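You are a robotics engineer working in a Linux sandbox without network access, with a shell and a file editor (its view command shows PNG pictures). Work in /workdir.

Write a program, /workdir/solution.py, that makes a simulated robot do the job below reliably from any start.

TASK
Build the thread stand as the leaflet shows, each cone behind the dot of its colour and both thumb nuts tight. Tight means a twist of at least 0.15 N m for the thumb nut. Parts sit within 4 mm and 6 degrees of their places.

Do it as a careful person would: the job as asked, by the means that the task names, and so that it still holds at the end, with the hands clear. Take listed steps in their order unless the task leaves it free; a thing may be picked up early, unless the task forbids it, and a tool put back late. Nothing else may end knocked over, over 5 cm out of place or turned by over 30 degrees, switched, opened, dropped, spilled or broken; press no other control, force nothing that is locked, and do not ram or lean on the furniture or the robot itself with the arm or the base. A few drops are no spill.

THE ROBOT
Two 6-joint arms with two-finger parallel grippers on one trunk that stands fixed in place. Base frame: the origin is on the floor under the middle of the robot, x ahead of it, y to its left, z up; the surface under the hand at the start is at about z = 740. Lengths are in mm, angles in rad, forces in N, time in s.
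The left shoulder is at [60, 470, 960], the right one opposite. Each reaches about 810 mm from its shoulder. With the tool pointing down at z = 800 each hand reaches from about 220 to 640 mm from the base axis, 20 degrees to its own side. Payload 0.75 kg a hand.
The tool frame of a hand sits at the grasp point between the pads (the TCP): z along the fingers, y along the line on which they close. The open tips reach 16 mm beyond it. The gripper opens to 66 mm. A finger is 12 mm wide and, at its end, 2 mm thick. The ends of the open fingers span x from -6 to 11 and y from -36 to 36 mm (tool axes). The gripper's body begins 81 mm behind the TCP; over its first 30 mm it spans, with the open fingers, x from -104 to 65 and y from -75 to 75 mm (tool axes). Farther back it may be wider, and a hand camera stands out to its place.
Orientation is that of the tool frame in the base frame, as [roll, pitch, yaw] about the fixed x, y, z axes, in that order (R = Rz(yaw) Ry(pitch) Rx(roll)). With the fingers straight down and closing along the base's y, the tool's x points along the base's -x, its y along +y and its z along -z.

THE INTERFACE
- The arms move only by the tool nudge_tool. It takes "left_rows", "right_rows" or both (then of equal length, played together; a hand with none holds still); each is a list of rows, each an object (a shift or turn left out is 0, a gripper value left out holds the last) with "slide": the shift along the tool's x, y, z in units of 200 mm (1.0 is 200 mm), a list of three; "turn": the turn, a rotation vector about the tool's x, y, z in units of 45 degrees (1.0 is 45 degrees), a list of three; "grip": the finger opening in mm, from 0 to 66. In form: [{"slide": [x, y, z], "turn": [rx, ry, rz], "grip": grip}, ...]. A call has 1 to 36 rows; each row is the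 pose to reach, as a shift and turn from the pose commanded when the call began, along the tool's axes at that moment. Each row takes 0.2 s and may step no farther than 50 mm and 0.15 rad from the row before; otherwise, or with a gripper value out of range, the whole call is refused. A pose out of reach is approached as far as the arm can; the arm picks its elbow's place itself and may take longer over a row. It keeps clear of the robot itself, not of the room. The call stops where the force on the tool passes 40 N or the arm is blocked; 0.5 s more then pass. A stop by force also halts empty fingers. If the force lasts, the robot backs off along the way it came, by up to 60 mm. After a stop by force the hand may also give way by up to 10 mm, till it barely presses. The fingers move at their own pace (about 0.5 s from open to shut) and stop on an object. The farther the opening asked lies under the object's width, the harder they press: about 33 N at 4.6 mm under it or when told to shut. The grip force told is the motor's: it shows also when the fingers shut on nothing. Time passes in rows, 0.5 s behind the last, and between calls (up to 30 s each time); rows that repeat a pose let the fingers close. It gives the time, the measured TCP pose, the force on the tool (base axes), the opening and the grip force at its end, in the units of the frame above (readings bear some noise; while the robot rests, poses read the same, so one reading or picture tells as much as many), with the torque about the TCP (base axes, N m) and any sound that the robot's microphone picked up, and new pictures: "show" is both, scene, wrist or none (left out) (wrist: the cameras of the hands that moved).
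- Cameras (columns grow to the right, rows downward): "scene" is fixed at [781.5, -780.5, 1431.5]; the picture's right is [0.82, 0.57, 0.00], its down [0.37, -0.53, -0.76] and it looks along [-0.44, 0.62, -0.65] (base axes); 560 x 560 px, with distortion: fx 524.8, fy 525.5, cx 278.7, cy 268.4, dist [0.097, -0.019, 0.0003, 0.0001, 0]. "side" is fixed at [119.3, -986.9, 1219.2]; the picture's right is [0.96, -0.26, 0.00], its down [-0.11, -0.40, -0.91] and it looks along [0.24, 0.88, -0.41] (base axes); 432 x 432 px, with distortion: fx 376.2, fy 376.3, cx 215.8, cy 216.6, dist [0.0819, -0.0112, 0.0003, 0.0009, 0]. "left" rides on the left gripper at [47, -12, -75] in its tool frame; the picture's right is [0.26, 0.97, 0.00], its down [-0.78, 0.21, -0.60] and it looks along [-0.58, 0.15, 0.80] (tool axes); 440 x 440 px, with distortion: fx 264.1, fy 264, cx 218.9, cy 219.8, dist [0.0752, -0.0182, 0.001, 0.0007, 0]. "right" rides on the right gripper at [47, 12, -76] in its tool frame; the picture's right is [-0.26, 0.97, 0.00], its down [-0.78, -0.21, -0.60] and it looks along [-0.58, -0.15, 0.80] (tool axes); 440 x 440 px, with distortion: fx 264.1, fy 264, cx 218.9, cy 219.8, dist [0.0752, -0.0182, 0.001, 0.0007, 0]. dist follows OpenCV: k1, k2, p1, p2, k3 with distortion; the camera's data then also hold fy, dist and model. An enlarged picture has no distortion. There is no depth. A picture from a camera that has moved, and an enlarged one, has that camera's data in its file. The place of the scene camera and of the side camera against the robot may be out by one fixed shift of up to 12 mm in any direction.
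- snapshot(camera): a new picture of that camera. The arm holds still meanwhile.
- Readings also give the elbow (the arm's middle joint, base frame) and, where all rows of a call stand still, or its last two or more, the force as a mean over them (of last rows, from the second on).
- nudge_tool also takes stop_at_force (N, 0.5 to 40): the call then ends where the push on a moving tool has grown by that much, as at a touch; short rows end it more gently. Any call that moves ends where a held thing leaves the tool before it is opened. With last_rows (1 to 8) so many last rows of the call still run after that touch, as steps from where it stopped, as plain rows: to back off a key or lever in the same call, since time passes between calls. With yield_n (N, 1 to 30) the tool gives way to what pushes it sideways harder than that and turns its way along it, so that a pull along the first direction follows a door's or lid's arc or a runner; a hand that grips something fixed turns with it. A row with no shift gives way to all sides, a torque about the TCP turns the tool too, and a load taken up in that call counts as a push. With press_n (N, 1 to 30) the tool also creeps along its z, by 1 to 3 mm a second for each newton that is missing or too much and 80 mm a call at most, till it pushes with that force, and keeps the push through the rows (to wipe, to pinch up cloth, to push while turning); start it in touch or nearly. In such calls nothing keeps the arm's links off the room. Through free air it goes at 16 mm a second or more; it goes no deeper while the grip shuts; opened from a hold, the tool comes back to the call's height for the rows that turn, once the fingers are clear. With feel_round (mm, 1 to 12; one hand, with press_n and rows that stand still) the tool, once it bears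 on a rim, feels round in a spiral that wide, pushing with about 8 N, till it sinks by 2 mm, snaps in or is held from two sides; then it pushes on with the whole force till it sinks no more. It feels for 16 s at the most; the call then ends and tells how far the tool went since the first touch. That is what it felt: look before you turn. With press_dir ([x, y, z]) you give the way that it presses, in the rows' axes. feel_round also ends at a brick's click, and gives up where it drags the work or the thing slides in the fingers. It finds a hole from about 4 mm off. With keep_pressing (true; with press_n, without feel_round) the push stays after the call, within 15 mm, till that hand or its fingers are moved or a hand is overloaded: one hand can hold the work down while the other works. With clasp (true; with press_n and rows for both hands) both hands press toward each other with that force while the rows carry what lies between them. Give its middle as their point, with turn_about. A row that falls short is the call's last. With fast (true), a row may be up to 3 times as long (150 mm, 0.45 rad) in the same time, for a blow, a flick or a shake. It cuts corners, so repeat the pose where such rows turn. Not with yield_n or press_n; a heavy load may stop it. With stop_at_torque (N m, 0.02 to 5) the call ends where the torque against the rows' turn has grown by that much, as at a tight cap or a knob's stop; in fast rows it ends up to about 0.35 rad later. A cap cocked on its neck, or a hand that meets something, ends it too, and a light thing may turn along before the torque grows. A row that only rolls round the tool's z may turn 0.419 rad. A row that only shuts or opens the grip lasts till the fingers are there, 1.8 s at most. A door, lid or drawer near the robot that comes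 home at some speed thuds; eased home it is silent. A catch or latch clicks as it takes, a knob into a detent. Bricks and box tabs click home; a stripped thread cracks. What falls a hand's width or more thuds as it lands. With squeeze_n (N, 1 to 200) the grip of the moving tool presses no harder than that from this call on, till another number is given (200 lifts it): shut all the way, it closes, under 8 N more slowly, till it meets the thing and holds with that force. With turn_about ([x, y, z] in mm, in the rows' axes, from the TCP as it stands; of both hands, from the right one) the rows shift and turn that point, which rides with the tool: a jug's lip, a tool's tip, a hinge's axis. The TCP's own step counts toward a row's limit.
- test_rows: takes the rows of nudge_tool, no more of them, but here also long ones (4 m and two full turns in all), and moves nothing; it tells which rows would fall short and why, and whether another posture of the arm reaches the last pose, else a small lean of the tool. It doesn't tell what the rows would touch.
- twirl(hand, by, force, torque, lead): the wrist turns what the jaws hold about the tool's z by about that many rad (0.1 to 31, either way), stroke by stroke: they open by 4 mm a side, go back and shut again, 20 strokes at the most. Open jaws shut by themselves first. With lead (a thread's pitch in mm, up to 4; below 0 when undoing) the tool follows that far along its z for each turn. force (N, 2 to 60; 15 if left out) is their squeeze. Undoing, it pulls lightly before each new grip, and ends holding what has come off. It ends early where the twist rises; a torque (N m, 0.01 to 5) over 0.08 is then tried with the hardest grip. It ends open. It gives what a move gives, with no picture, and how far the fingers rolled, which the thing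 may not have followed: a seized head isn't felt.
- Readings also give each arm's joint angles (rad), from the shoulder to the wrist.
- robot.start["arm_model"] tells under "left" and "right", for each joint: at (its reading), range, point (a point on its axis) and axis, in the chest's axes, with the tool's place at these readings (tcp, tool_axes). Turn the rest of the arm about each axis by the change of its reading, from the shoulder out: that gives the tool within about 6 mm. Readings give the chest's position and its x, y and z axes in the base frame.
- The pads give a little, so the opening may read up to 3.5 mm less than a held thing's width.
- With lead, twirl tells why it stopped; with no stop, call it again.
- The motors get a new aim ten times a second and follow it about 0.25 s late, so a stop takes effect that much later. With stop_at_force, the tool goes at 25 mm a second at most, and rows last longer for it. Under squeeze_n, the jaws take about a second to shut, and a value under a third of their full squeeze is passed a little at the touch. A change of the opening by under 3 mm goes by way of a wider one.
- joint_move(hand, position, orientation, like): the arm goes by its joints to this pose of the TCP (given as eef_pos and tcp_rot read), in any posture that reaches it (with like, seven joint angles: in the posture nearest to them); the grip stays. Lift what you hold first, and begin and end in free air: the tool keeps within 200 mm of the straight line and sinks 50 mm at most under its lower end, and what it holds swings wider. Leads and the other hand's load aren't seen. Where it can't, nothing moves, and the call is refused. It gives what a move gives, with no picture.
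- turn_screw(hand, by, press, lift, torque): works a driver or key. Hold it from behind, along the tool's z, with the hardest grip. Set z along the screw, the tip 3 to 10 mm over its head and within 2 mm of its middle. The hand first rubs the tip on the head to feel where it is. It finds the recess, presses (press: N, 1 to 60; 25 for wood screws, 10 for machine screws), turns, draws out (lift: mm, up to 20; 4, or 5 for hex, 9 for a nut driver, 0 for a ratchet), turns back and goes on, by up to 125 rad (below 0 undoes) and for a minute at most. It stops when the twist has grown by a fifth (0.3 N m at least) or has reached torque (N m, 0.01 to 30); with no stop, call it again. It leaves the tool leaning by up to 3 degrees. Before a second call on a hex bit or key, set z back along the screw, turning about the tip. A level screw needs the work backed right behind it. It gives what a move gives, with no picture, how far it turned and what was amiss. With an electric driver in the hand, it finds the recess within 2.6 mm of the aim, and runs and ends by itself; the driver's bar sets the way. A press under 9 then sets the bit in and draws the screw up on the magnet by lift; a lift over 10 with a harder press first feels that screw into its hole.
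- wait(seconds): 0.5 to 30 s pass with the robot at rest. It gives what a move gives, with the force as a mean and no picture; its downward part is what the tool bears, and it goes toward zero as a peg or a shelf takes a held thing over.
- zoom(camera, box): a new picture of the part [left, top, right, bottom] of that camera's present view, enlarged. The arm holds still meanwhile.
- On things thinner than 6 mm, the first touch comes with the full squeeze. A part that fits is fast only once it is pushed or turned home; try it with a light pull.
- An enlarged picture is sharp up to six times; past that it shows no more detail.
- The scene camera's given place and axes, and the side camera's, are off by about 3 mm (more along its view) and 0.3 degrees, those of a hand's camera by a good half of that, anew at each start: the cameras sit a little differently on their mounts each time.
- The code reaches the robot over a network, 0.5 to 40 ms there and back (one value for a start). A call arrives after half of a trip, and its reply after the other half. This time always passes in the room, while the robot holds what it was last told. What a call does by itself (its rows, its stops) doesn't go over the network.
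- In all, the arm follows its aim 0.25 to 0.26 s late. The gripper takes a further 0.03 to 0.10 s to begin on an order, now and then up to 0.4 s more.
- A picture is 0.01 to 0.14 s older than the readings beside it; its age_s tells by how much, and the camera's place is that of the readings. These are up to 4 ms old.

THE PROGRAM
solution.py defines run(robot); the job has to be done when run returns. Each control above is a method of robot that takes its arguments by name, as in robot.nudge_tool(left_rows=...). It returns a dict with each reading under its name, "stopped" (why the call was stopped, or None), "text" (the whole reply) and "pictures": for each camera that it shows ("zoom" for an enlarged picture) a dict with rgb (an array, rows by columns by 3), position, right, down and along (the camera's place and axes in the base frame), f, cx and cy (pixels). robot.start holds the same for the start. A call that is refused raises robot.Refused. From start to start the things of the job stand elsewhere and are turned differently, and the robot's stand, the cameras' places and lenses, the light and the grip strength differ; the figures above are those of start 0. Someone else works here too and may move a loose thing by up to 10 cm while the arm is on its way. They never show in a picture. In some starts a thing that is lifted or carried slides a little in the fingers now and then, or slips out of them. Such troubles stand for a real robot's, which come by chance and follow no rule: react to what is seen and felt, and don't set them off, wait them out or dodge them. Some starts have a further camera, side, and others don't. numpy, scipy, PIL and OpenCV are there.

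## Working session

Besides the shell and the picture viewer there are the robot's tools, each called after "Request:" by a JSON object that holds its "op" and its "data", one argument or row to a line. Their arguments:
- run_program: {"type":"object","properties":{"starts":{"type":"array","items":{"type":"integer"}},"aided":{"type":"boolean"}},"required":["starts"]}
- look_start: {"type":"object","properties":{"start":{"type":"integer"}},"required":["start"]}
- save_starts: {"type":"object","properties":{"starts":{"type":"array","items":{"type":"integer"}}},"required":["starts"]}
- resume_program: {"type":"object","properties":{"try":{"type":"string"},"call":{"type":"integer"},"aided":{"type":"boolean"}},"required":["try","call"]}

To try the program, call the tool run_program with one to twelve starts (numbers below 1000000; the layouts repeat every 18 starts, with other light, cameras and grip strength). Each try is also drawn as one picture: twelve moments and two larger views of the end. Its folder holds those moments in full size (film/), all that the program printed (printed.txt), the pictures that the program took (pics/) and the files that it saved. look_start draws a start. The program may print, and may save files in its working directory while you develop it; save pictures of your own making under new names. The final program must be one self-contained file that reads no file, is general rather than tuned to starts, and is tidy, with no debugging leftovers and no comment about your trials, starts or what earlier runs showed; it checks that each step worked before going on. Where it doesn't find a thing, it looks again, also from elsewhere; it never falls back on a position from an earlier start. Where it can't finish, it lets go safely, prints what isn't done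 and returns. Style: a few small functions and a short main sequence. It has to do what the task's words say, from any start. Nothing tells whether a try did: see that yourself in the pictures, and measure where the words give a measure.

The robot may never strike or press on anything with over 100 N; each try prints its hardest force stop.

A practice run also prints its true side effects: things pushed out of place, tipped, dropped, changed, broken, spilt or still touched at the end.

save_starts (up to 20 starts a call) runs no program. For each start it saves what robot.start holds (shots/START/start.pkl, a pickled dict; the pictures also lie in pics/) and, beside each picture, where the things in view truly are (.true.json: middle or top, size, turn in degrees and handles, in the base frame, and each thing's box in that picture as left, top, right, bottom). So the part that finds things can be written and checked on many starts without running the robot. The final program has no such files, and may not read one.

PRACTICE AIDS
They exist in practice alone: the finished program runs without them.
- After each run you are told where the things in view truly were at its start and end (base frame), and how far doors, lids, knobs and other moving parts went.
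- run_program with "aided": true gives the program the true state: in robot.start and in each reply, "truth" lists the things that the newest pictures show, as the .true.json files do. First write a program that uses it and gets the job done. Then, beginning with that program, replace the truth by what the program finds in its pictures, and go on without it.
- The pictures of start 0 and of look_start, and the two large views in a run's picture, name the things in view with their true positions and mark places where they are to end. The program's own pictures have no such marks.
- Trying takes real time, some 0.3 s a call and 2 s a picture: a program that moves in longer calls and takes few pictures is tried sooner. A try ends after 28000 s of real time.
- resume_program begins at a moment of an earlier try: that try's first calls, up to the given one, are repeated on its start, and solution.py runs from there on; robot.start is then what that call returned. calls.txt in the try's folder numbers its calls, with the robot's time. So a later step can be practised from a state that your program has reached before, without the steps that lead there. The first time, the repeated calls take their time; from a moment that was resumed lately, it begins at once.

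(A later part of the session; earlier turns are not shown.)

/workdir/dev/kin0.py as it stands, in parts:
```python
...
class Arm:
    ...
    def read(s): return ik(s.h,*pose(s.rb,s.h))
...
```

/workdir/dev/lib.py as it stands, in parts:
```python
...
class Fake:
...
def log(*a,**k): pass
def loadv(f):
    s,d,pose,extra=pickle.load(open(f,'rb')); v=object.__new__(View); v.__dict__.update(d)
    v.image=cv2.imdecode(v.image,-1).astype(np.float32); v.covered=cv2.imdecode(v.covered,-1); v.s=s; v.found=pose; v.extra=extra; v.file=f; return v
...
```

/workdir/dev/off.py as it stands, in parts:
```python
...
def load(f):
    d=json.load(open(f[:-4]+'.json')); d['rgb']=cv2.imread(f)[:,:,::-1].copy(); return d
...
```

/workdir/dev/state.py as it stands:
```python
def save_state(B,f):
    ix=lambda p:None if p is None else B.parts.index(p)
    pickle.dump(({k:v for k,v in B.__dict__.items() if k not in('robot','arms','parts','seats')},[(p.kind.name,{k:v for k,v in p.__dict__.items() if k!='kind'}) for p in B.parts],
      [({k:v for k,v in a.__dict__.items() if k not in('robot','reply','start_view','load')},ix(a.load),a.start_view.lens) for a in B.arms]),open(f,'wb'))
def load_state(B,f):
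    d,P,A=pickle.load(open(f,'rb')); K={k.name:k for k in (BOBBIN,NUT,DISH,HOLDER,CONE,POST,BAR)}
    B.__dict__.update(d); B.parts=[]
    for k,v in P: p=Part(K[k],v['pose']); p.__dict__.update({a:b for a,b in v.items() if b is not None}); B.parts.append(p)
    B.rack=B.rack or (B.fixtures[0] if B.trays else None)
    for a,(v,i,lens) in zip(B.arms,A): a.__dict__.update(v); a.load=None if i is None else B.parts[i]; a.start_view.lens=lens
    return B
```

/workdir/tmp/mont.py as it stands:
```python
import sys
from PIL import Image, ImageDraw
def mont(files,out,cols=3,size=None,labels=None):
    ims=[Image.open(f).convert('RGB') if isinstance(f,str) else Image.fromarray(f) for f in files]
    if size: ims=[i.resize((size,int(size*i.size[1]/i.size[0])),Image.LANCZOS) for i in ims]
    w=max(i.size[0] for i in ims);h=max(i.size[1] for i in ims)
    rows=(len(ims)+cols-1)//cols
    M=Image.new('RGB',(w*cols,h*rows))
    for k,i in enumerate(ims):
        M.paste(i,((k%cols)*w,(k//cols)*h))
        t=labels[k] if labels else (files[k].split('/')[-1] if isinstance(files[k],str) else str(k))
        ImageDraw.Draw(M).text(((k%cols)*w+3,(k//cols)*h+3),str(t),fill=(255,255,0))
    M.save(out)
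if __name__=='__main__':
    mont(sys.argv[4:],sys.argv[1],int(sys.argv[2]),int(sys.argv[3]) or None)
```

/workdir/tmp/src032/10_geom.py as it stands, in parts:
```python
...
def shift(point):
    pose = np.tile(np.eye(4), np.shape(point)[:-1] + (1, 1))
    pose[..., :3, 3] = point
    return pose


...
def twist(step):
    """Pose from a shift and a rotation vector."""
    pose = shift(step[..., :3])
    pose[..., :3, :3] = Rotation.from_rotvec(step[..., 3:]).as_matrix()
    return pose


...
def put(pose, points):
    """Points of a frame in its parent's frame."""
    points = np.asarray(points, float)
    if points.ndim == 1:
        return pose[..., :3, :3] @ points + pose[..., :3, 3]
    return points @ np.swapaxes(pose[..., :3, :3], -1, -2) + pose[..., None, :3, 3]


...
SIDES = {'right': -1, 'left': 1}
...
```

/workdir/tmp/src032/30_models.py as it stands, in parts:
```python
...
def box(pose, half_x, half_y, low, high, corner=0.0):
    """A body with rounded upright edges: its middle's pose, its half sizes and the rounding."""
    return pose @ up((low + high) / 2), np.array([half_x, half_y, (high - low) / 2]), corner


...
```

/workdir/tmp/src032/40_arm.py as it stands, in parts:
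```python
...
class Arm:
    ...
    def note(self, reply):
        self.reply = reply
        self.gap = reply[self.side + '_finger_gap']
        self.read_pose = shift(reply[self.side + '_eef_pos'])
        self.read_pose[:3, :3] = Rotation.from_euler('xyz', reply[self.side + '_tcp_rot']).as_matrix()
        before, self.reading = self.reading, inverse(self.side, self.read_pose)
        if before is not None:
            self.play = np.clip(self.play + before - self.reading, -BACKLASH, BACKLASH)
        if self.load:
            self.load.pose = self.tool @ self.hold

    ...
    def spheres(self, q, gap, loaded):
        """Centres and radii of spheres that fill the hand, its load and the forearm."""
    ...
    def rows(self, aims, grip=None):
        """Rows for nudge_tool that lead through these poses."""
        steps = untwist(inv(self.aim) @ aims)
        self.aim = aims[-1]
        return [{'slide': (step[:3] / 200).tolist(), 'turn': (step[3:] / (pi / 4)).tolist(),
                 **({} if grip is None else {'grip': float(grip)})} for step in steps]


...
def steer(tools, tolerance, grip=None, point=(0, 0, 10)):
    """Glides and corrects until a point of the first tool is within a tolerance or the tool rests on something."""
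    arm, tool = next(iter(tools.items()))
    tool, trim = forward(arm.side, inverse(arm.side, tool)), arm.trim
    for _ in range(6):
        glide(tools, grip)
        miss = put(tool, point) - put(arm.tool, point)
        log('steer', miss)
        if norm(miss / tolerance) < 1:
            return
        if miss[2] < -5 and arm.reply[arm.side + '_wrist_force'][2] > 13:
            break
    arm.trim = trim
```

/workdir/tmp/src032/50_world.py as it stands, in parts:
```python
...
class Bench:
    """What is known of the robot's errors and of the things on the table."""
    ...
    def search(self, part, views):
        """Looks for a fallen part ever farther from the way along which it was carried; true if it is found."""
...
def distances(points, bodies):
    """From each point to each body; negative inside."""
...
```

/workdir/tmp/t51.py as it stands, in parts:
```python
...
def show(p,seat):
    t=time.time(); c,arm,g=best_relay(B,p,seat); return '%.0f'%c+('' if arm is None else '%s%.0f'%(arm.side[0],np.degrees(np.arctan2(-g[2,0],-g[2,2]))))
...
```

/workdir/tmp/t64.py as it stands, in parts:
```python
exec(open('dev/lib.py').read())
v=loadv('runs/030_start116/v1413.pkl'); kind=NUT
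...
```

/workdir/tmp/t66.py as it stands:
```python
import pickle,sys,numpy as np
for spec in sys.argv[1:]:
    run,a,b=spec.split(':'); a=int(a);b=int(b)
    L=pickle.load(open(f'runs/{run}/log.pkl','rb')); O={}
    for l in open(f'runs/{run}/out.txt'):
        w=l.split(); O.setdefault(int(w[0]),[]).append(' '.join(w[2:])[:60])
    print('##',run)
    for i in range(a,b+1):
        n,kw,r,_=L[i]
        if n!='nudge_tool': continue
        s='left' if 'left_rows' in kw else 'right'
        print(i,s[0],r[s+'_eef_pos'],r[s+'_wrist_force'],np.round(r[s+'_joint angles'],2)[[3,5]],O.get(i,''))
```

View /workdir/tmp/o.jpg

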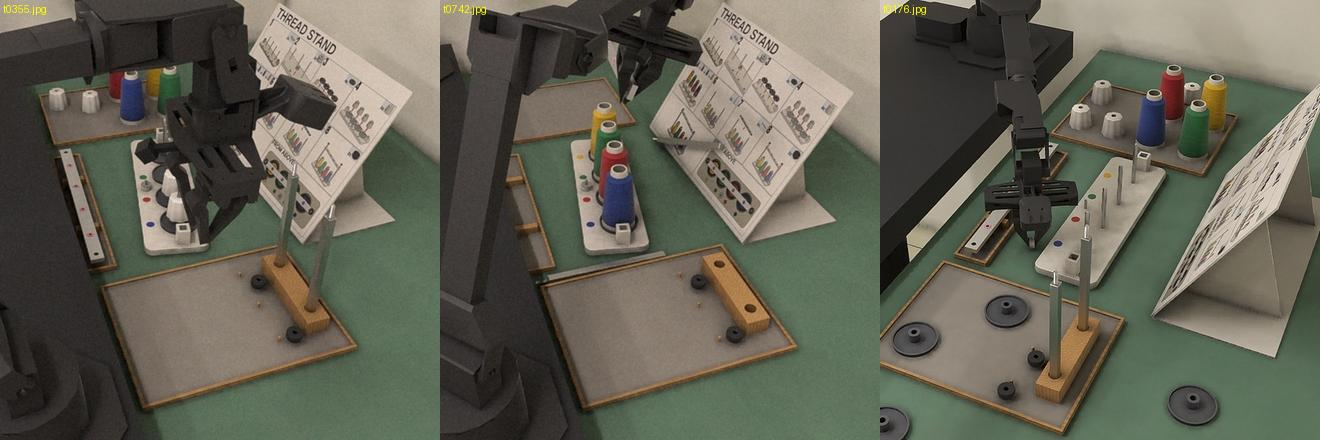

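```bash
cd /workdir && awk '$1>=709&&$1<=742&&/hold/' runs/032_start144/out.txt; cat > tmp/t69.py <<'E'
exec(open('dev/lib.py').read())
L=pickle.load(open('runs/032_start144/log.pkl','rb'))
for i in [716,724,725,726,731,737,738,739,742]:
    n,kw,r,_=L[i]; print(i,*[(r[s+'_eef_pos'],r[s+'_wrist_force'],r[s+'_finger_gap']) for s in SIDES],r['stopped'])
for i in (717,718,719,720,740,741):
    v=loadv('runs/032_start144/v%04d.pkl'%i); print(i,v.found[:3,3],np.degrees(v.found[2,:2]),put(v.found,[[160,0,0],[-160,0,0]]).ravel() if 'bar' in v.s else put(v.found,[0,0,220]))
E
python3 tmp/t69.py; awk '$1>=135&&$1<=180' runs/032_start151/out.txt | cut -c1-120; python3 tmp/mont.py tmp/o.jpg 4 330 runs/032_start144/m0{717,718,740,741}.jpg $(ls runs/032_start151/m01[5-7]*.jpg | tail -4)
```

```text
710 899s hold [-140.1 -2.5 19.3] [-5.3 20.1] 20.20
711 899s hold [-124.6 -0.3 68.1] [-21.4 -24.7] 21.60
713 901s hold [-140.4 -2.3 21.2] [-5.5 19.8] 20.20
714 901s hold [-125.1 -1.1 68.6] [-21. -25.1] 21.60
717 910s hold [-140.5 -4.2 20.3] [-5.3 22.4] 20.20
718 910s hold [-125.4 -3.2 68.7] [-19.9 -27. ] 21.60
740 935s hold [-144.9 -3.3 21. ] [-3. 19.9] 16.70
741 935s hold [-121.5 -3. 74.9] [-24. -22.2] 18.90
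742 938s TROUBLE a part has slipped out of the fingers @persist>fit_bar>check_hold
716 ([364.3, -130.0, 1018.0], [-11.9, -8.2, -5.2], 20.2) ([423.9, 144.6, 1015.1], [-15.6, 7.9, -5.9], 21.6) None
724 ([364.8, -132.3, 986.9], [1.9, 2.1, 2.5], 20.0) ([420.9, 141.9, 1003.0], [18.8, -13.0, 2.1], 21.3) None
725 ([364.6, -131.6, 974.5], [0.9, 0.8, 3.2], 20.0) ([420.9, 143.1, 991.0], [15.5, -12.3, 0.2], 21.3) None
726 ([364.0, -135.6, 978.1], [12.2, 11.1, -2.2], 20.0) ([419.9, 139.6, 986.3], [-11.3, 3.9, -1.8], 21.3) None
731 ([365.3, -135.4, 980.1], [-8.7, -5.0, -1.8], 19.7) ([421.2, 139.8, 990.0], [17.4, -13.5, 2.0], 21.3) None
737 ([362.5, -134.7, 972.2], [13.5, 14.2, -1.5], 17.3) ([420.7, 140.4, 982.8], [-3.8, -1.5, -2.9], 18.4) None
738 ([364.3, -133.4, 967.1], [1.0, 4.8, 14.3], 16.7) ([421.1, 142.6, 973.9], [8.4, -6.7, 14.4], 18.4) None
739 ([365.7, -129.8, 965.9], [-6.2, -3.9, 6.5], 16.7) ([422.7, 147.2, 971.8], [8.2, -6.6, 11.5], 18.9) None
742 ([365.9, -134.3, 1027.7], [2.0, 4.4, -6.8], 4.6) ([423.5, 143.6, 1015.4], [0.9, -5.2, -6.7], 7.6) None
717 [ 390.12   16.2  1009.63] [0.04 2.61] [ 357.51 -140.44 1009.73  422.73  172.84 1009.52]
718 [ 390.42   12.84 1011.89] [0.51 1.73] [ 358.65 -143.96 1013.31  422.2   169.65 1010.48]
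719 [ 358.49 -142.22  755.87] [-0.02  0.2 ] [ 358.41 -142.99  975.87]
720 [420.96 168.48 755.93] [-0.17 -0.53] [419.93 166.6  975.92]
740 [390.45  20.76 959.74] [-3.3  -2.58] [ 358.57 -135.76  950.51  422.32  177.28  968.96]
741 [388.81  15.78 963.19] [-2.52 -4.38] [ 360.72 -141.57  956.16  416.9   173.14  970.23]
135 77s cross rack 0.95 0.70 0.94 1.00 0.98 [ 529.6 -270.9 746.2] 0.43
135 77s cross rack 0.00 0.40 0.00 0.27 0.00 [529. 385.5 746. ] 0.00
135 77s cross guide bar 0.90 0.92 0.93 0.93 0.97 [285. 96.3 760. ] 0.00
135 77s cross guide bar 0.90 0.92 0.93 0.93 0.97 [285. 96.3 760. ] 0.00
135 77s bar 0.93 [285. 96.3 760. ]
135 77s cross post 0.91 0.79 0.75 0.88 0.84 [ 527.5 -269.5 746. ] 0.27
135 77s cross post 0.73 0.90 0.84 0.88 0.70 [ 530.6 -169.3 746. ] 0.40
135 77s post post guide bar conered coneyellow coneblue conegreen dish dish dish dish holder holder holder holder thumb 
135 77s === seat bobbin [ 0. -37. 16.]
138 111s measure bobbin right 0.98 88 [-0.3 0.1 -1.2] 0.01
139 112s steer [ 0.8 -0.4 1.7]
140 112s measure bobbin right 0.92 86 [0.5 0. 0.3] 0.36
142 114s steer [0. 0.5 1.5]
143 115s steer [-0.8 -0.5 -1.4]
144 116s steer [ 1.5 -0.5 1.6]
145 117s steer [-0.4 -1.4 1.4]
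146 118s steer [-0.5 -1.5 -1.1]
147 119s steer [ 3.5 -1.5 1.6]
148 120s gap 19.80
149 120s measure bobbin right 0.79 61 [-3.3 0.4 -0.4] 0.62
149 120s hold [-2.5 0.3 17.4] [ 9.8 -0.5] 19.80
151 122s measure bobbin right 0.71 54 [-0. 0. -0.1] 0.86
151 122s hold [-2.4 0.3 17.5] [ 9.5 -0.3] 19.80
151 122s relay [358. 0. 740.] 25.15
153 131s measure bobbin right 0.66 48 [-0.3 0.3 -0.4] 1.46
153 131s hold [-2.9 0.2 17.9] [10.6 0.1] 19.60
154 132s steer [-1.1 0.8 1.2]
158 137s direct 10.51 left 0.00
161 143s measure bobbin left 0.90 86 [-0.8 -2.1 1.1] 0.11
162 144s steer [0.2 2.6 1.8]
163 145s steer [ 2.4 -3.4 1.2]
164 146s steer [-3.4 1.9 0.2]
165 147s steer [-3.1 -0.1 2.2]
166 148s steer [-1.5 -2.1 0.2]
167 149s steer [-3.8 1.6 -4.1]
168 149s measure bobbin left 0.90 90 [-0.4 -0.3 -0.4] 0.62
170 151s steer [0.8 1. 2.1]
171 152s steer [1.2 0.4 2.2]
172 153s steer [-0.3 -0.9 2.3]
173 154s steer [-0.6 -2.3 2. ]
174 155s steer [-2.6 -3.6 1.6]
175 156s steer [-5.5 1. -2.9]
176 157s gap 9.70
176 157s TROUBLE the fingers missed the bobbin @persist>fit_on>fetch>pick>grasp
```

View /workdir/tmp/o.jpg

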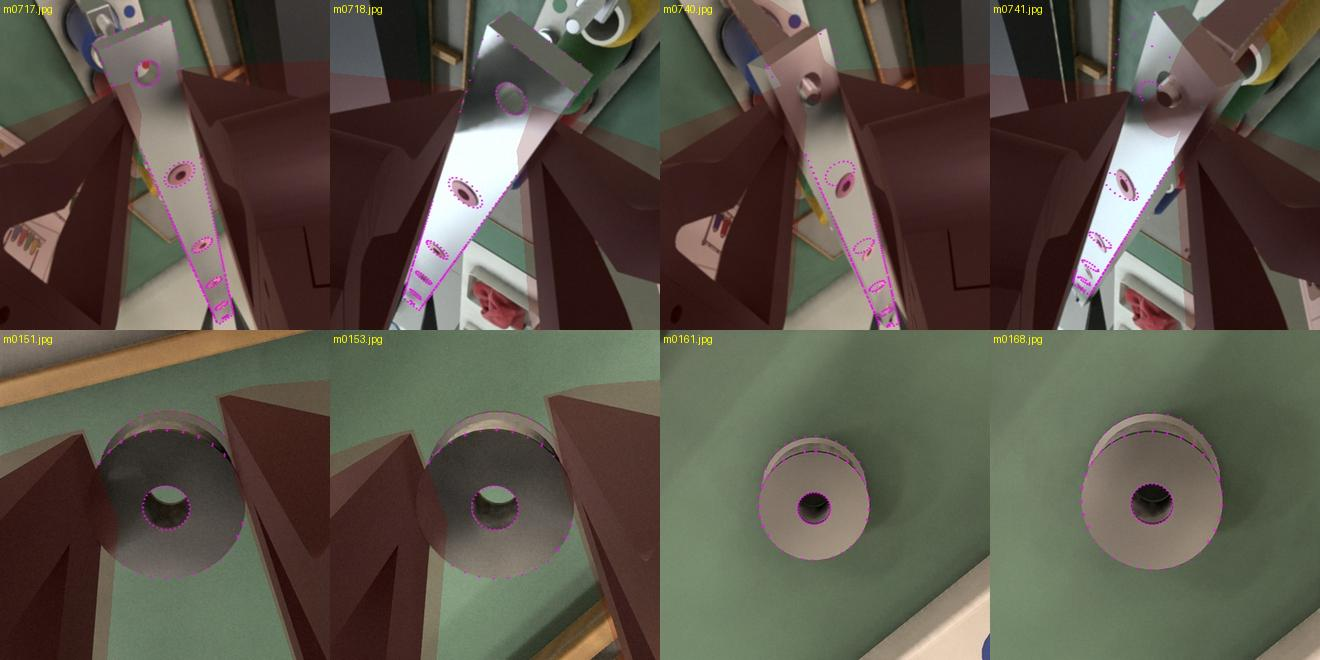

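```bash
cd /workdir && for d in runs/02[5-9]*/ runs/03*/; do awk -v d=$(basename $d) '/=== seat/{n=($5=="guide")} n&&$3=="plan"&&k<2{k++; sub(/.*plan [a-z]+ /,""); s=s" "$0} n&&$3=="hold"{g=h; h=$NF} n&&$3=="home"{print s,"gaps",g,h,d; exit}' $d/out.txt; done | grep -E '\[ ?-?(12|20) ' | sort; awk '$1>=690&&$1<=698' runs/032_start157/out.txt | cut -c1-100; python3 tmp/t66.py 032_start151:162:176;  python3 tmp/mont.py tmp/o.jpg 2 600 runs/032_start151/t0276.jpg runs/032_start144/pics/000_side.png
```

```text
 [ 0 15 7] 7.92 [-12 15 7] 26.17 gaps 21.70 22.00 030_start124
 [ 0 15 7] 8.03 [-20 15 7] 26.72 gaps 21.40 22.40 028_start88
 [ 0 15 7] 8.15 [-12 15 7] 26.04 gaps 21.60 21.80 032_start142
 [ 6 15 7] 10.12 [-12 15 7] 17.55 gaps 21.40 21.60 031_start135
 [ 6 15 7] 10.12 [-12 15 7] 17.68 gaps 21.20 21.50 032_start171
 [ 6 15 7] 10.12 [-12 15 7] 17.99 gaps 21.20 21.40 032_start153
 [ 6 15 7] 10.30 [-12 15 7] 18.58 gaps 21.40 21.80 028_start81
 [ 6 15 7] 11.10 [-12 15 7] 17.39 gaps 21.40 22.40 030_start117
 [20 15 7] 27.49 [ 0 25 7] 4.45 gaps 22.20 21.30 029_start123
 [20 15 7] 28.08 [ 0 15 7] 5.08 gaps 22.60 21.40 029_start105
 [20 15 7] 28.24 [ 0 15 7] 4.97 gaps 21.80 21.50 031_start141
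 [20 15 7] 35.66 [-12 15 7] 23.83 gaps 21.20 21.20 029_start90
 [20 5 7] 39.55 [-12 15 7] 24.37 gaps 22.00 21.60 028_start72
 [20 5 7] 41.43 [-20 25 7] 25.94 gaps 16.70 18.90 032_start144
690 926s measure thumb nut left 0.77 135 [ 0.1 -0.4 -0. ] 1.90
692 929s steer [ -2.8 -12.7 -16.4]
693 930s steer [ 1.4 -16. -12.2]
694 932s steer [ 4.1 -20. -8.7]
695 934s steer [ 7.3 -35.8 -0.4]
696 937s steer [ 7.1 -43.2 8.4]
697 939s steer [ 8.2 -49. 8.9]
698 940s gap 0.00
698 940s TROUBLE the fingers missed the thumb nut @persist>start_nut>fetch>pick>grasp
## 032_start151
162 l [358.6, -2.3, 788.9] [-9.2, 14.5, 1.7] [0.98 1.23] ['steer [0.2 2.6 1.8]']
163 l [356.3, 4.3, 789.3] [9.9, -15.4, -6.4] [1.   1.24] ['steer [ 2.4 -3.4 1.2]']
164 l [362.3, -1.5, 790.5] [-4.6, 7.7, 3.3] [0.97 1.23] ['steer [-3.4 1.9 0.2]']
165 l [361.7, 1.2, 788.1] [10.2, -17.8, -5.8] [0.98 1.23] ['steer [-3.1 -0.1 2.2]']
166 l [359.8, 2.8, 790.3] [12.3, -18.7, -4.1] [1.   1.23] ['steer [-1.5 -2.1 0.2]']
167 l [362.5, -1.2, 795.0] [-6.8, 11.9, 0.0] [0.98 1.23] ['steer [-3.8 1.6 -4.1]']
169 l [363.1, -2.2, 796.4] [-8.7, 13.1, 0.7] [0.97 1.23] 
170 l [357.1, -0.5, 757.8] [1.3, -4.3, 15.0] [1.01 1.15] ['steer [0.8 1. 2.1]']
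171 l [356.8, 0.2, 757.9] [10.9, -17.8, -4.3] [1.02 1.15] ['steer [1.2 0.4 2.2]']
172 l [358.6, 1.5, 757.8] [9.4, -14.4, -5.5] [1.02 1.15] ['steer [-0.3 -0.9 2.3]']
173 l [358.6, 2.8, 758.3] [10.7, -15.4, -5.7] [1.02 1.15] ['steer [-0.6 -2.3 2. ]']
174 l [360.6, 4.0, 758.5] [1.2, -2.2, -5.5] [1.02 1.15] ['steer [-2.6 -3.6 1.6]']
175 l [363.7, -0.8, 763.3] [3.7, -5.6, -5.3] [1.   1.15] ['steer [-5.5 1. -2.9]']
176 l [364.5, -2.1, 764.6] [4.6, -7.0, 0.9] [1.   1.15] ['gap 9.70', 'TROUBLE the fingers missed the bobbin @persist>fit_on>fetch>']
```

View /workdir/tmp/o.jpg

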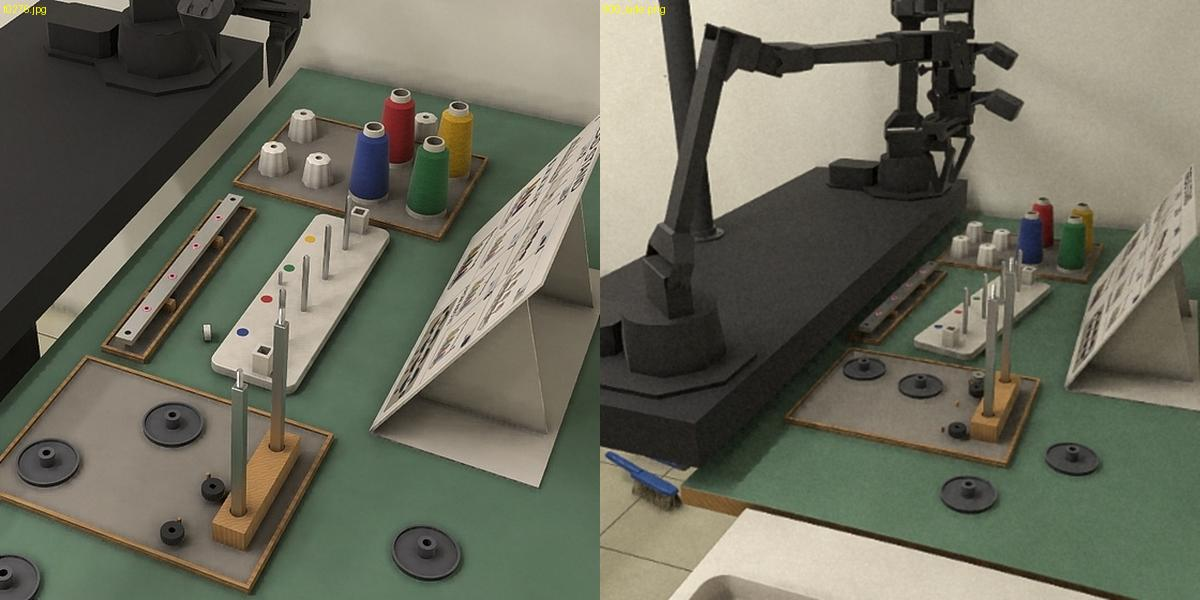

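```bash
cd /workdir && awk '$1>=668&&$1<=692' runs/032_start157/out.txt | cut -c1-100; cat > tmp/t70.py <<'E'
exec(open('dev/lib.py').read())
L=pickle.load(open('runs/032_start157/log.pkl','rb'))
for i in range(684,700):
    n,kw,r,_=L[i]; s='left'
    if n!='zoom': print(i,r[s+'_eef_pos'],r[s+'_wrist_force'],r[s+'_joint angles'],r[s+'_finger_gap'],r['stopped'])
print(L[695][2]['text'][:400])
E
python3 tmp/t70.py; python3 tmp/mont.py tmp/o.jpg 2 600 runs/032_start157/t0698.jpg runs/032_start157/m0690.jpg
```

```text
669 894s measure thumb nut right 0.59 104 [-1.5 -1.3 -0.2] 1.44
670 894s measure thumb nut right 0.59 101 [ 0.2 -0.7 1.8] 13.11
671 898s steer [ 0. -0.2 -0.4]
672 898s measure thumb nut right 0.66 117 [ 1.2 0. -1.6] 2.20
674 902s steer [-0.3 -0.2 0.7]
675 903s gap 23.70
676 903s measure thumb nut right 0.70 94 [-1.7 -0.8 1.3] 1.63
676 903s hold [ 2. 0.3 18.2] [-4. -0.8] 23.70
678 905s measure thumb nut right 0.79 107 [ 0.2 0.4 -0.3] 0.58
678 905s hold [ 1.6 0.3 18.6] [-2. -1.1] 23.70
678 905s relay [ 250. -192. 746.] 20.17
680 909s measure thumb nut right 0.81 109 [ 0.1 -0. -0. ] 0.13
680 909s hold [ 1.6 0.2 18.6] [-2. -0.8] 23.70
681 911s steer [-0.6 0.6 -1.1]
685 918s direct 9.76 left -40.00
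688 924s measure thumb nut left 0.79 140 [-0. 5.6 0.3] 1.69
689 926s steer [-0.1 -0.5 1. ]
690 926s measure thumb nut left 0.77 135 [ 0.1 -0.4 -0. ] 1.90
692 929s steer [ -2.8 -12.7 -16.4]
684 [276.7, 458.7, 1060.6] [3.6, -0.3, 1.0] [0.124, -0.483, 0.0, 2.033, -0.079, 1.576, 0.154] 33.3 None
685 [276.6, 458.7, 1060.7] [2.1, -1.1, -0.1] [0.124, -0.483, 0.0, 2.033, -0.079, 1.576, 0.154] 33.3 None
686 [276.6, 458.7, 1060.7] [3.2, -0.3, 0.7] [0.124, -0.483, 0.0, 2.033, -0.079, 1.576, 0.154] 33.3 None
687 [241.1, -163.4, 797.6] [1.1, -3.3, 3.1] [1.178, 0.972, 0.0, 1.038, 0.661, 0.661, 2.025] 65.9 None
689 [247.6, -167.5, 782.1] [-7.3, 17.5, 3.2] [1.182, 1.035, 0.0, 0.948, 0.564, 0.693, 2.135] 50.0 None
691 [247.5, -167.4, 782.0] [-5.8, 12.6, 4.1] [1.182, 1.035, 0.0, 0.946, 0.562, 0.695, 2.138] 35.9 None
692 [244.5, -173.9, 776.6] [1.7, -2.2, 2.4] [1.204, 1.04, 0.0, 0.96, 0.522, 0.621, 2.236] 35.9 None
693 [241.0, -170.5, 772.5] [-1.4, 3.6, 4.8] [1.201, 1.045, 0.0, 0.96, 0.546, 0.649, 2.176] 35.9 None
694 [238.9, -166.4, 768.6] [-1.7, 4.0, 3.8] [1.196, 1.052, 0.0, 0.951, 0.555, 0.684, 2.126] 35.9 None
695 [237.4, -150.4, 759.3] [1.3, -2.7, 3.0] [1.175, 1.063, 0.0, 0.946, 0.569, 0.782, 2.0] 35.9 None
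696 [237.8, -142.6, 749.8] [7.2, -14.4, 0.1] [1.166, 1.072, 0.0, 0.955, 0.576, 0.801, 1.932] 35.9 None
697 [237.2, -136.9, 749.3] [7.9, -10.5, 3.2] [1.159, 1.068, 0.0, 0.958, 0.576, 0.831, 1.897] 35.5 None
698 [233.0, -138.1, 749.3] [-2.8, 5.9, 1.5] [1.166, 1.07, 0.0, 0.958, 0.576, 0.833, 1.897] 0.0 None
699 [233.0, -138.1, 749.3] [-1.9, 5.9, 1.7] [1.166, 1.07, 0.0, 0.958, 0.576, 0.833, 1.897] 0.0 None
t: 934.0
left_eef_pos: [237.4, -150.4, 759.3]
left_tcp_rot: [-3.122, -0.576, -1.983]
left_wrist_force: [1.3, -2.7, 3.0]
left_torque: [0.17, 0.24, -0.11]
left_finger_gap: 35.9
left_grip_force: 0.1
left_joint angles: [1.175, 1.063, 0.0, 0.946, 0.569, 0.782, 2.0]
left_elbow: [172.0, 201.1, 1054.0]
left hand out of reach, approached as far as the arm can: row 4 (row 4: the arm would meet the robot's b
```

View /workdir/tmp/o.jpg

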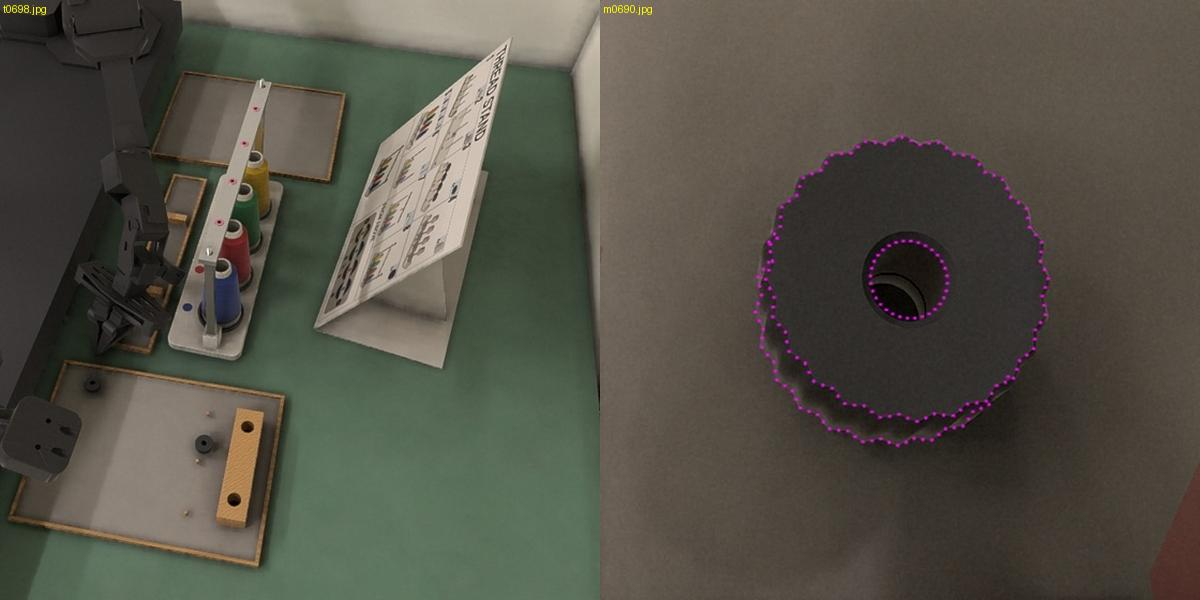

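```bash
cd /workdir && cat > tmp/t71.py <<'E'
exec(open('dev/lib.py').read())
import re
from collections import Counter
B=Bench(Fake(0)); slab=[box(np.eye(4),182,650,0,835)]; C=Counter(); OK=[]; rows=[]
for d in sorted(glob.glob('runs/02[5-9]*')+glob.glob('runs/03*')):
    try: L=pickle.load(open(d+'/log.pkl','rb'))
    except Exception: continue
    seats=[(int(l.split()[0]),l.split()[4]) for l in open(d+'/out.txt') if '===' in l]
    for i,(n,kw,r,_) in enumerate(L):
        if n!='nudge_tool': continue
        m=re.search(r'(left|right) hand out of reach[^\n]*',r['text'])
        if m:
            why=re.sub(r'-?[\d.]+','#',m.group(0).split('(',1)[-1])[:90]; seat=([s for k,s in seats if k<=i] or ['start'])[-1]
            C[(why,seat)]+=1
            if 'meet' in why: rows.append((d[5:8]+d[14:],i,seat,m.group(1),r[m.group(1)+'_eef_pos']))
for k,v in sorted(C.items()): print(v,k)
seen=set()
for r in rows:
    if (r[0],r[2]) not in seen: print(r,sum(x[0]==r[0] and x[2]==r[2] for x in rows)); seen.add((r[0],r[2]))
print(L[5][2].keys())
E
python3 tmp/t71.py | cut -c1-400
```

```text
3 ('row #: joint # at its end (# is at the shoulder); short by # mm and # rad)', 'cone')
9 ('row #: joint # at its end (# is at the shoulder); short by # mm and # rad)', 'thumb')
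3 ('row #: the arm is stretched; short by # mm and # rad)', 'cone')
61 ('row #: the arm is stretched; short by # mm and # rad)', 'thumb')
6 ("row #: the arm would meet the robot's body; short by # mm and # rad)", 'guide')
13 ("row #: the arm would meet the robot's body; short by # mm and # rad)", 'thumb')
('02645', 709, 'guide', 'left', [224.6, 174.9, 813.1]) 1
('02647', 706, 'thumb', 'right', [249.9, -181.7, 764.8]) 1
('02648', 690, 'guide', 'right', [249.3, -58.9, 779.7]) 1
('02881', 954, 'guide', 'left', [222.8, 174.4, 806.0]) 1
('030121', 1374, 'thumb', 'left', [243.2, -185.5, 763.9]) 6
('031131', 775, 'guide', 'right', [255.8, -92.8, 773.4]) 3
('032157', 692, 'thumb', 'left', [244.5, -173.9, 776.6]) 6
dict_keys(['stopped', 'text', '1.04 times; it has an f, cx and cy of its own', 'pictures'])
```

```bash
cd /workdir && cat > tmp/t72.py <<'E'
exec(open('dev/lib.py').read())
import re
B=Bench(Fake(0)); slab=[box(np.eye(4),182,650,0,835)]; OK={}; BAD=[]; ST={}
for d in sorted(glob.glob('runs/02[5-9]*')+glob.glob('runs/03*')):
    try: L=pickle.load(open(d+'/log.pkl','rb'))
    except Exception: continue
    for i,(n,kw,r,_) in enumerate(L):
        if n!='nudge_tool': continue
        m=re.search(r'(stretched|at its end).*short by ([\d.]+) mm',r['text'])
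        if m: ST.setdefault(d[5:8]+'_'+d[14:],[]).append(float(m.group(2)))
        for a in B.arms:
            if a.side+'_rows' not in kw or r[a.side+'_eef_pos'][0]>340 or r[a.side+'_eef_pos'][2]>860: continue
            a.note(r); c,rad=a.spheres(a.reading,a.gap,False); room=distances(c,slab)[:,0]-rad; k=room.argmin()
            e=(round(float(room[k]),1),d[5:8]+'_'+d[14:],i,int(k),c[k].round().tolist(),float(rad[k]))
            if a.side+' hand out of reach' in r['text'] and 'would meet' in r['text']: BAD.append(e+(re.search(r'short by [\d.]+',r['text']).group(0),))
            else: OK[e[1],a.side]=min(e,OK.get((e[1],a.side),e))
for e in BAD: print('bad',e)
for e in sorted(OK.values())[:24]: print('ok',e)
print({k:(len(v),max(v)) for k,v in ST.items()})
E
python3 tmp/t72.py | cut -c1-600
```

```text
bad (3.0, '026_45', 709, 47, [190.0, 194.0, 841.0], 7.0, 'short by 10.0')
bad (3.3, '026_47', 706, 6, [200.0, -147.0, 852.0], 21.0, 'short by 5.0')
bad (4.1, '026_48', 690, 6, [187.0, -92.0, 860.0], 21.0, 'short by 5.0')
bad (2.9, '028_81', 954, 47, [192.0, 193.0, 837.0], 7.0, 'short by 8.0')
bad (-4.3, '030_121', 1374, 6, [199.0, -118.0, 834.0], 21.0, 'short by 7.0')
bad (-4.1, '030_121', 1375, 6, [199.0, -119.0, 833.0], 21.0, 'short by 3.0')
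bad (-4.1, '030_121', 1376, 6, [199.0, -119.0, 833.0], 21.0, 'short by 4.0')
bad (-4.1, '030_121', 1377, 6, [199.0, -119.0, 833.0], 21.0, 'short by 4.0')
bad (-4.1, '030_121', 1378, 6, [199.0, -119.0, 833.0], 21.0, 'short by 4.0')
bad (-4.1, '030_121', 1379, 6, [199.0, -119.0, 833.0], 21.0, 'short by 3.0')
bad (0.2, '031_131', 775, 6, [189.0, -109.0, 855.0], 21.0, 'short by 5.0')
bad (-0.6, '031_131', 778, 6, [189.0, -107.0, 854.0], 21.0, 'short by 3.0')
bad (1.0, '031_131', 907, 6, [192.0, -102.0, 855.0], 21.0, 'short by 7.0')
bad (-3.0, '032_157', 692, 6, [196.0, -110.0, 847.0], 21.0, 'short by 5.0')
bad (-5.2, '032_157', 693, 6, [195.0, -105.0, 843.0], 21.0, 'short by 5.0')
bad (-5.7, '032_157', 694, 6, [196.0, -100.0, 840.0], 21.0, 'short by 5.0')
bad (-0.0, '032_157', 695, 6, [203.0, -83.0, 834.0], 21.0, 'short by 3.0')
bad (3.2, '032_157', 696, 6, [206.0, -74.0, 825.0], 21.0, 'short by 6.0')
bad (5.1, '032_157', 697, 6, [208.0, -68.0, 825.0], 21.0, 'short by 6.0')
ok (-7.3, '032_147', 787, 12, [200.0, 83.0, 858.0], 36.0)
ok (-4.1, '030_121', 1380, 6, [199.0, -119.0, 832.0], 21.0)
ok (-4.0, '026_45', 716, 49, [188.0, 158.0, 822.0], 10.0)
ok (-1.9, '032_157', 824, 6, [201.0, -125.0, 830.0], 21.0)
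ok (-1.4, '029_93', 643, 6, [185.0, -91.0, 854.0], 21.0)
ok (-1.3, '028_81', 963, 53, [191.0, 189.0, 815.0], 10.0)
ok (-0.8, '029_95', 736, 6, [192.0, -106.0, 853.0], 21.0)
ok (-0.8, '031_131', 787, 6, [189.0, -106.0, 854.0], 21.0)
ok (0.1, '030_124', 956, 6, [190.0, -162.0, 854.0], 21.0)
ok (0.2, '030_117', 1234, 53, [192.0, 197.0, 809.0], 10.0)
ok (0.3, '026_47', 650, 6, [173.0, -104.0, 856.0], 21.0)
ok (0.3, '028_88', 555, 6, [189.0, -162.0, 855.0], 21.0)
ok (0.4, '029_101', 805, 12, [205.0, 22.0, 863.0], 36.0)
ok (0.4, '032_155', 652, 12, [204.0, 70.0, 864.0], 36.0)
ok (1.0, '026_55', 672, 6, [186.0, -97.0, 857.0], 21.0)
ok (1.4, '026_70', 677, 6, [194.0, -182.0, 854.0], 21.0)
ok (1.4, '030_109', 1534, 6, [190.0, -100.0, 856.0], 21.0)
ok (1.6, '025_34', 805, 6, [194.0, -179.0, 854.0], 21.0)
ok (1.7, '031_137', 613, 6, [185.0, -107.0, 857.0], 21.0)
ok (1.8, '032_144', 850, 6, [205.0, 34.0, 834.0], 21.0)
ok (2.1, '028_73', 1025, 6, [188.0, -99.0, 857.0], 21.0)
ok (2.5, '032_153', 639, 53, [195.0, 188.0, 815.0], 10.0)
ok (2.6, '032_142', 852, 6, [190.0, -163.0, 857.0], 21.0)
ok (3.4, '031_135', 678, 53, [195.0, 190.0, 815.0], 10.0)
{'025_23': (1, 1.0), '025_25': (2, 31.0), '025_32': (1, 1.0), '025_35': (1, 1.0), '025_39': (1, 1.0), '026_55': (1, 21.0), '026_59': (1, 31.0), '026_60': (1, 32.0), '026_64': (1, 31.0), '028_3': (1, 4.0), '028_5': (2, 17.0), '028_73': (2, 36.0), '028_78': (2, 33.0), '028_80': (1, 35.0), '028_82': (2, 33.0), '028_84': (2, 33.0), '028_85': (1, 20.0), '029_105': (2, 38.0), '029_107': (2, 34.0), '029_123': (2, 36.0), '029_92': (2, 31.0), '029_93': (2, 35.0), '029_94': (2, 32.0), '029_95': (2, 33.0), '029_97': (2, 33.0), '029_98': (1, 32.0), '030_109': (3, 36.0), '030_110': (1, 12.0), '030_115': (2
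```

```bash
cd /workdir && cat > tmp/t73.py <<'E'
exec(open('dev/lib.py').read())
import re
L=pickle.load(open('runs/032_start157/log.pkl','rb'))
for i in (692,693): print(re.search(r'left hand out[^\n]*',L[i][2]['text']).group(0))
# my commanded pose against the reading, around such replies
for run in ['032_start157','029_start105','030_start121','028_start81']:
    L=pickle.load(open(f'runs/{run}/log.pkl','rb')); B=Bench(Fake(0)); show={}
    for i,(n,kw,r,_) in enumerate(L):
        for a in B.arms:
            if n=='joint_move' and kw['hand']==a.side: a.aim=shift(kw['position']); a.aim[:3,:3]=Rotation.from_euler('xyz',kw['orientation']).as_matrix()
            if n=='nudge_tool' and a.side+'_rows' in kw:
                w=kw[a.side+'_rows'][-1]; a.aim=a.aim@twist(np.r_[np.multiply(w['slide'],200),np.multiply(w['turn'],pi/4)]); a.note(r)
                m=re.search(a.side+r' hand out[^\n]*',r['text'])
                if m: show[a.side]=4
                if show.get(a.side): show[a.side]-=1; print(run[9:],i,a.side,len(kw[a.side+'_rows']),(a.aim-a.read_pose)[:3,3].round(),m.group(0)[58:] if m else '')
E
python3 tmp/t73.py | cut -c1-230
```

```text
left hand out of reach, approached as far as the arm can: row 3 (row 3: the arm would meet the robot's body; short by 5.0 mm and 0.052 rad)
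left hand out of reach, approached as far as the arm can: row 4 (row 4: the arm would meet the robot's body; short by 5.0 mm and 0.035 rad)
157 692 left 7 [ -4. -21.  -2.] row 3 (row 3: the arm would meet the robot's body; short by 5.0 mm and 0.052 rad)
157 693 left 5 [ -5. -26.  -1.] row 4 (row 4: the arm would meet the robot's body; short by 5.0 mm and 0.035 rad)
157 694 left 7 [ -8. -32.  -1.] row 6 (row 6: the arm would meet the robot's body; short by 5.0 mm and 0.052 rad)
157 695 left 7 [-11. -49.   3.] row 4 (row 4: the arm would meet the robot's body; short by 3.0 mm and 0.035 rad)
157 696 left 11 [-16. -57.   8.] row 10 (row 10: the arm would meet the robot's body; short by 6.0 mm and 0.052 rad)
157 697 left 11 [-20. -66.  10.] row 10 (row 10: the arm would meet the robot's body; short by 6.0 mm and 0.052 rad)
157 698 left 1 [-16. -65.  10.] 
157 703 left 1 [ 3. -6. 17.] 
157 704 left 1 [-0. -6. 24.] 
157 1049 right 1 [-0. -1. 31.]  row 1 (row 1: joint 5 at its end (1 is at the shoulder); short by 26.0 mm and 0.0 rad)
157 1052 right 15 [ 0. -0. 29.] 
105 1037 right 1 [ 0.  2. 39.]  row 1 (row 1: the arm is stretched; short by 31.0 mm and 0.0 rad)
105 1042 right 1 [-2. -2. 19.] 
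105 1043 right 1 [-1.  0. 43.]  row 1 (row 1: the arm is stretched; short by 38.0 mm and 0.0 rad)
105 1046 right 16 [-2. -1. 42.] 
121 1374 left 4 [ -0. -10.   6.] row 3 (row 3: the arm would meet the robot's body; short by 7.0 mm and 0.0 rad)
121 1375 left 2 [ -2. -10.   4.] row 1 (row 1: the arm would meet the robot's body; short by 3.0 mm and 0.0 rad)
121 1376 left 2 [ -4. -10.   1.] row 1 (row 1: the arm would meet the robot's body; short by 4.0 mm and 0.0 rad)
121 1377 left 2 [ -6. -11.  -2.] row 1 (row 1: the arm would meet the robot's body; short by 4.0 mm and 0.0 rad)
121 1378 left 2 [ -8. -12.  -6.] row 1 (row 1: the arm would meet the robot's body; short by 4.0 mm and 0.0 rad)
121 1379 left 2 [-10. -12.  -9.] row 1 (row 1: the arm would meet the robot's body; short by 3.0 mm and 0.0 rad)
121 1380 left 1 [-10. -12.  -9.] 
121 1382 left 5 [-10. -17.  14.] 
121 1384 left 35 [-11. -12.  -6.] 
121 1840 right 1 [-2. -2. 31.]  row 1 (row 1: the arm is stretched; short by 24.0 mm and 0.0 rad)
121 1843 right 15 [ 3. -1. 28.] 
81 954 left 3 [ 1. -5. -6.] row 2 (row 2: the arm would meet the robot's body; short by 8.0 mm and 0.017 rad)
81 955 left 2 [ 2. -6. -5.] 
81 956 left 2 [ 3. -6. -5.] 
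81 958 left 1 [ 2. -5. -5.] 
```

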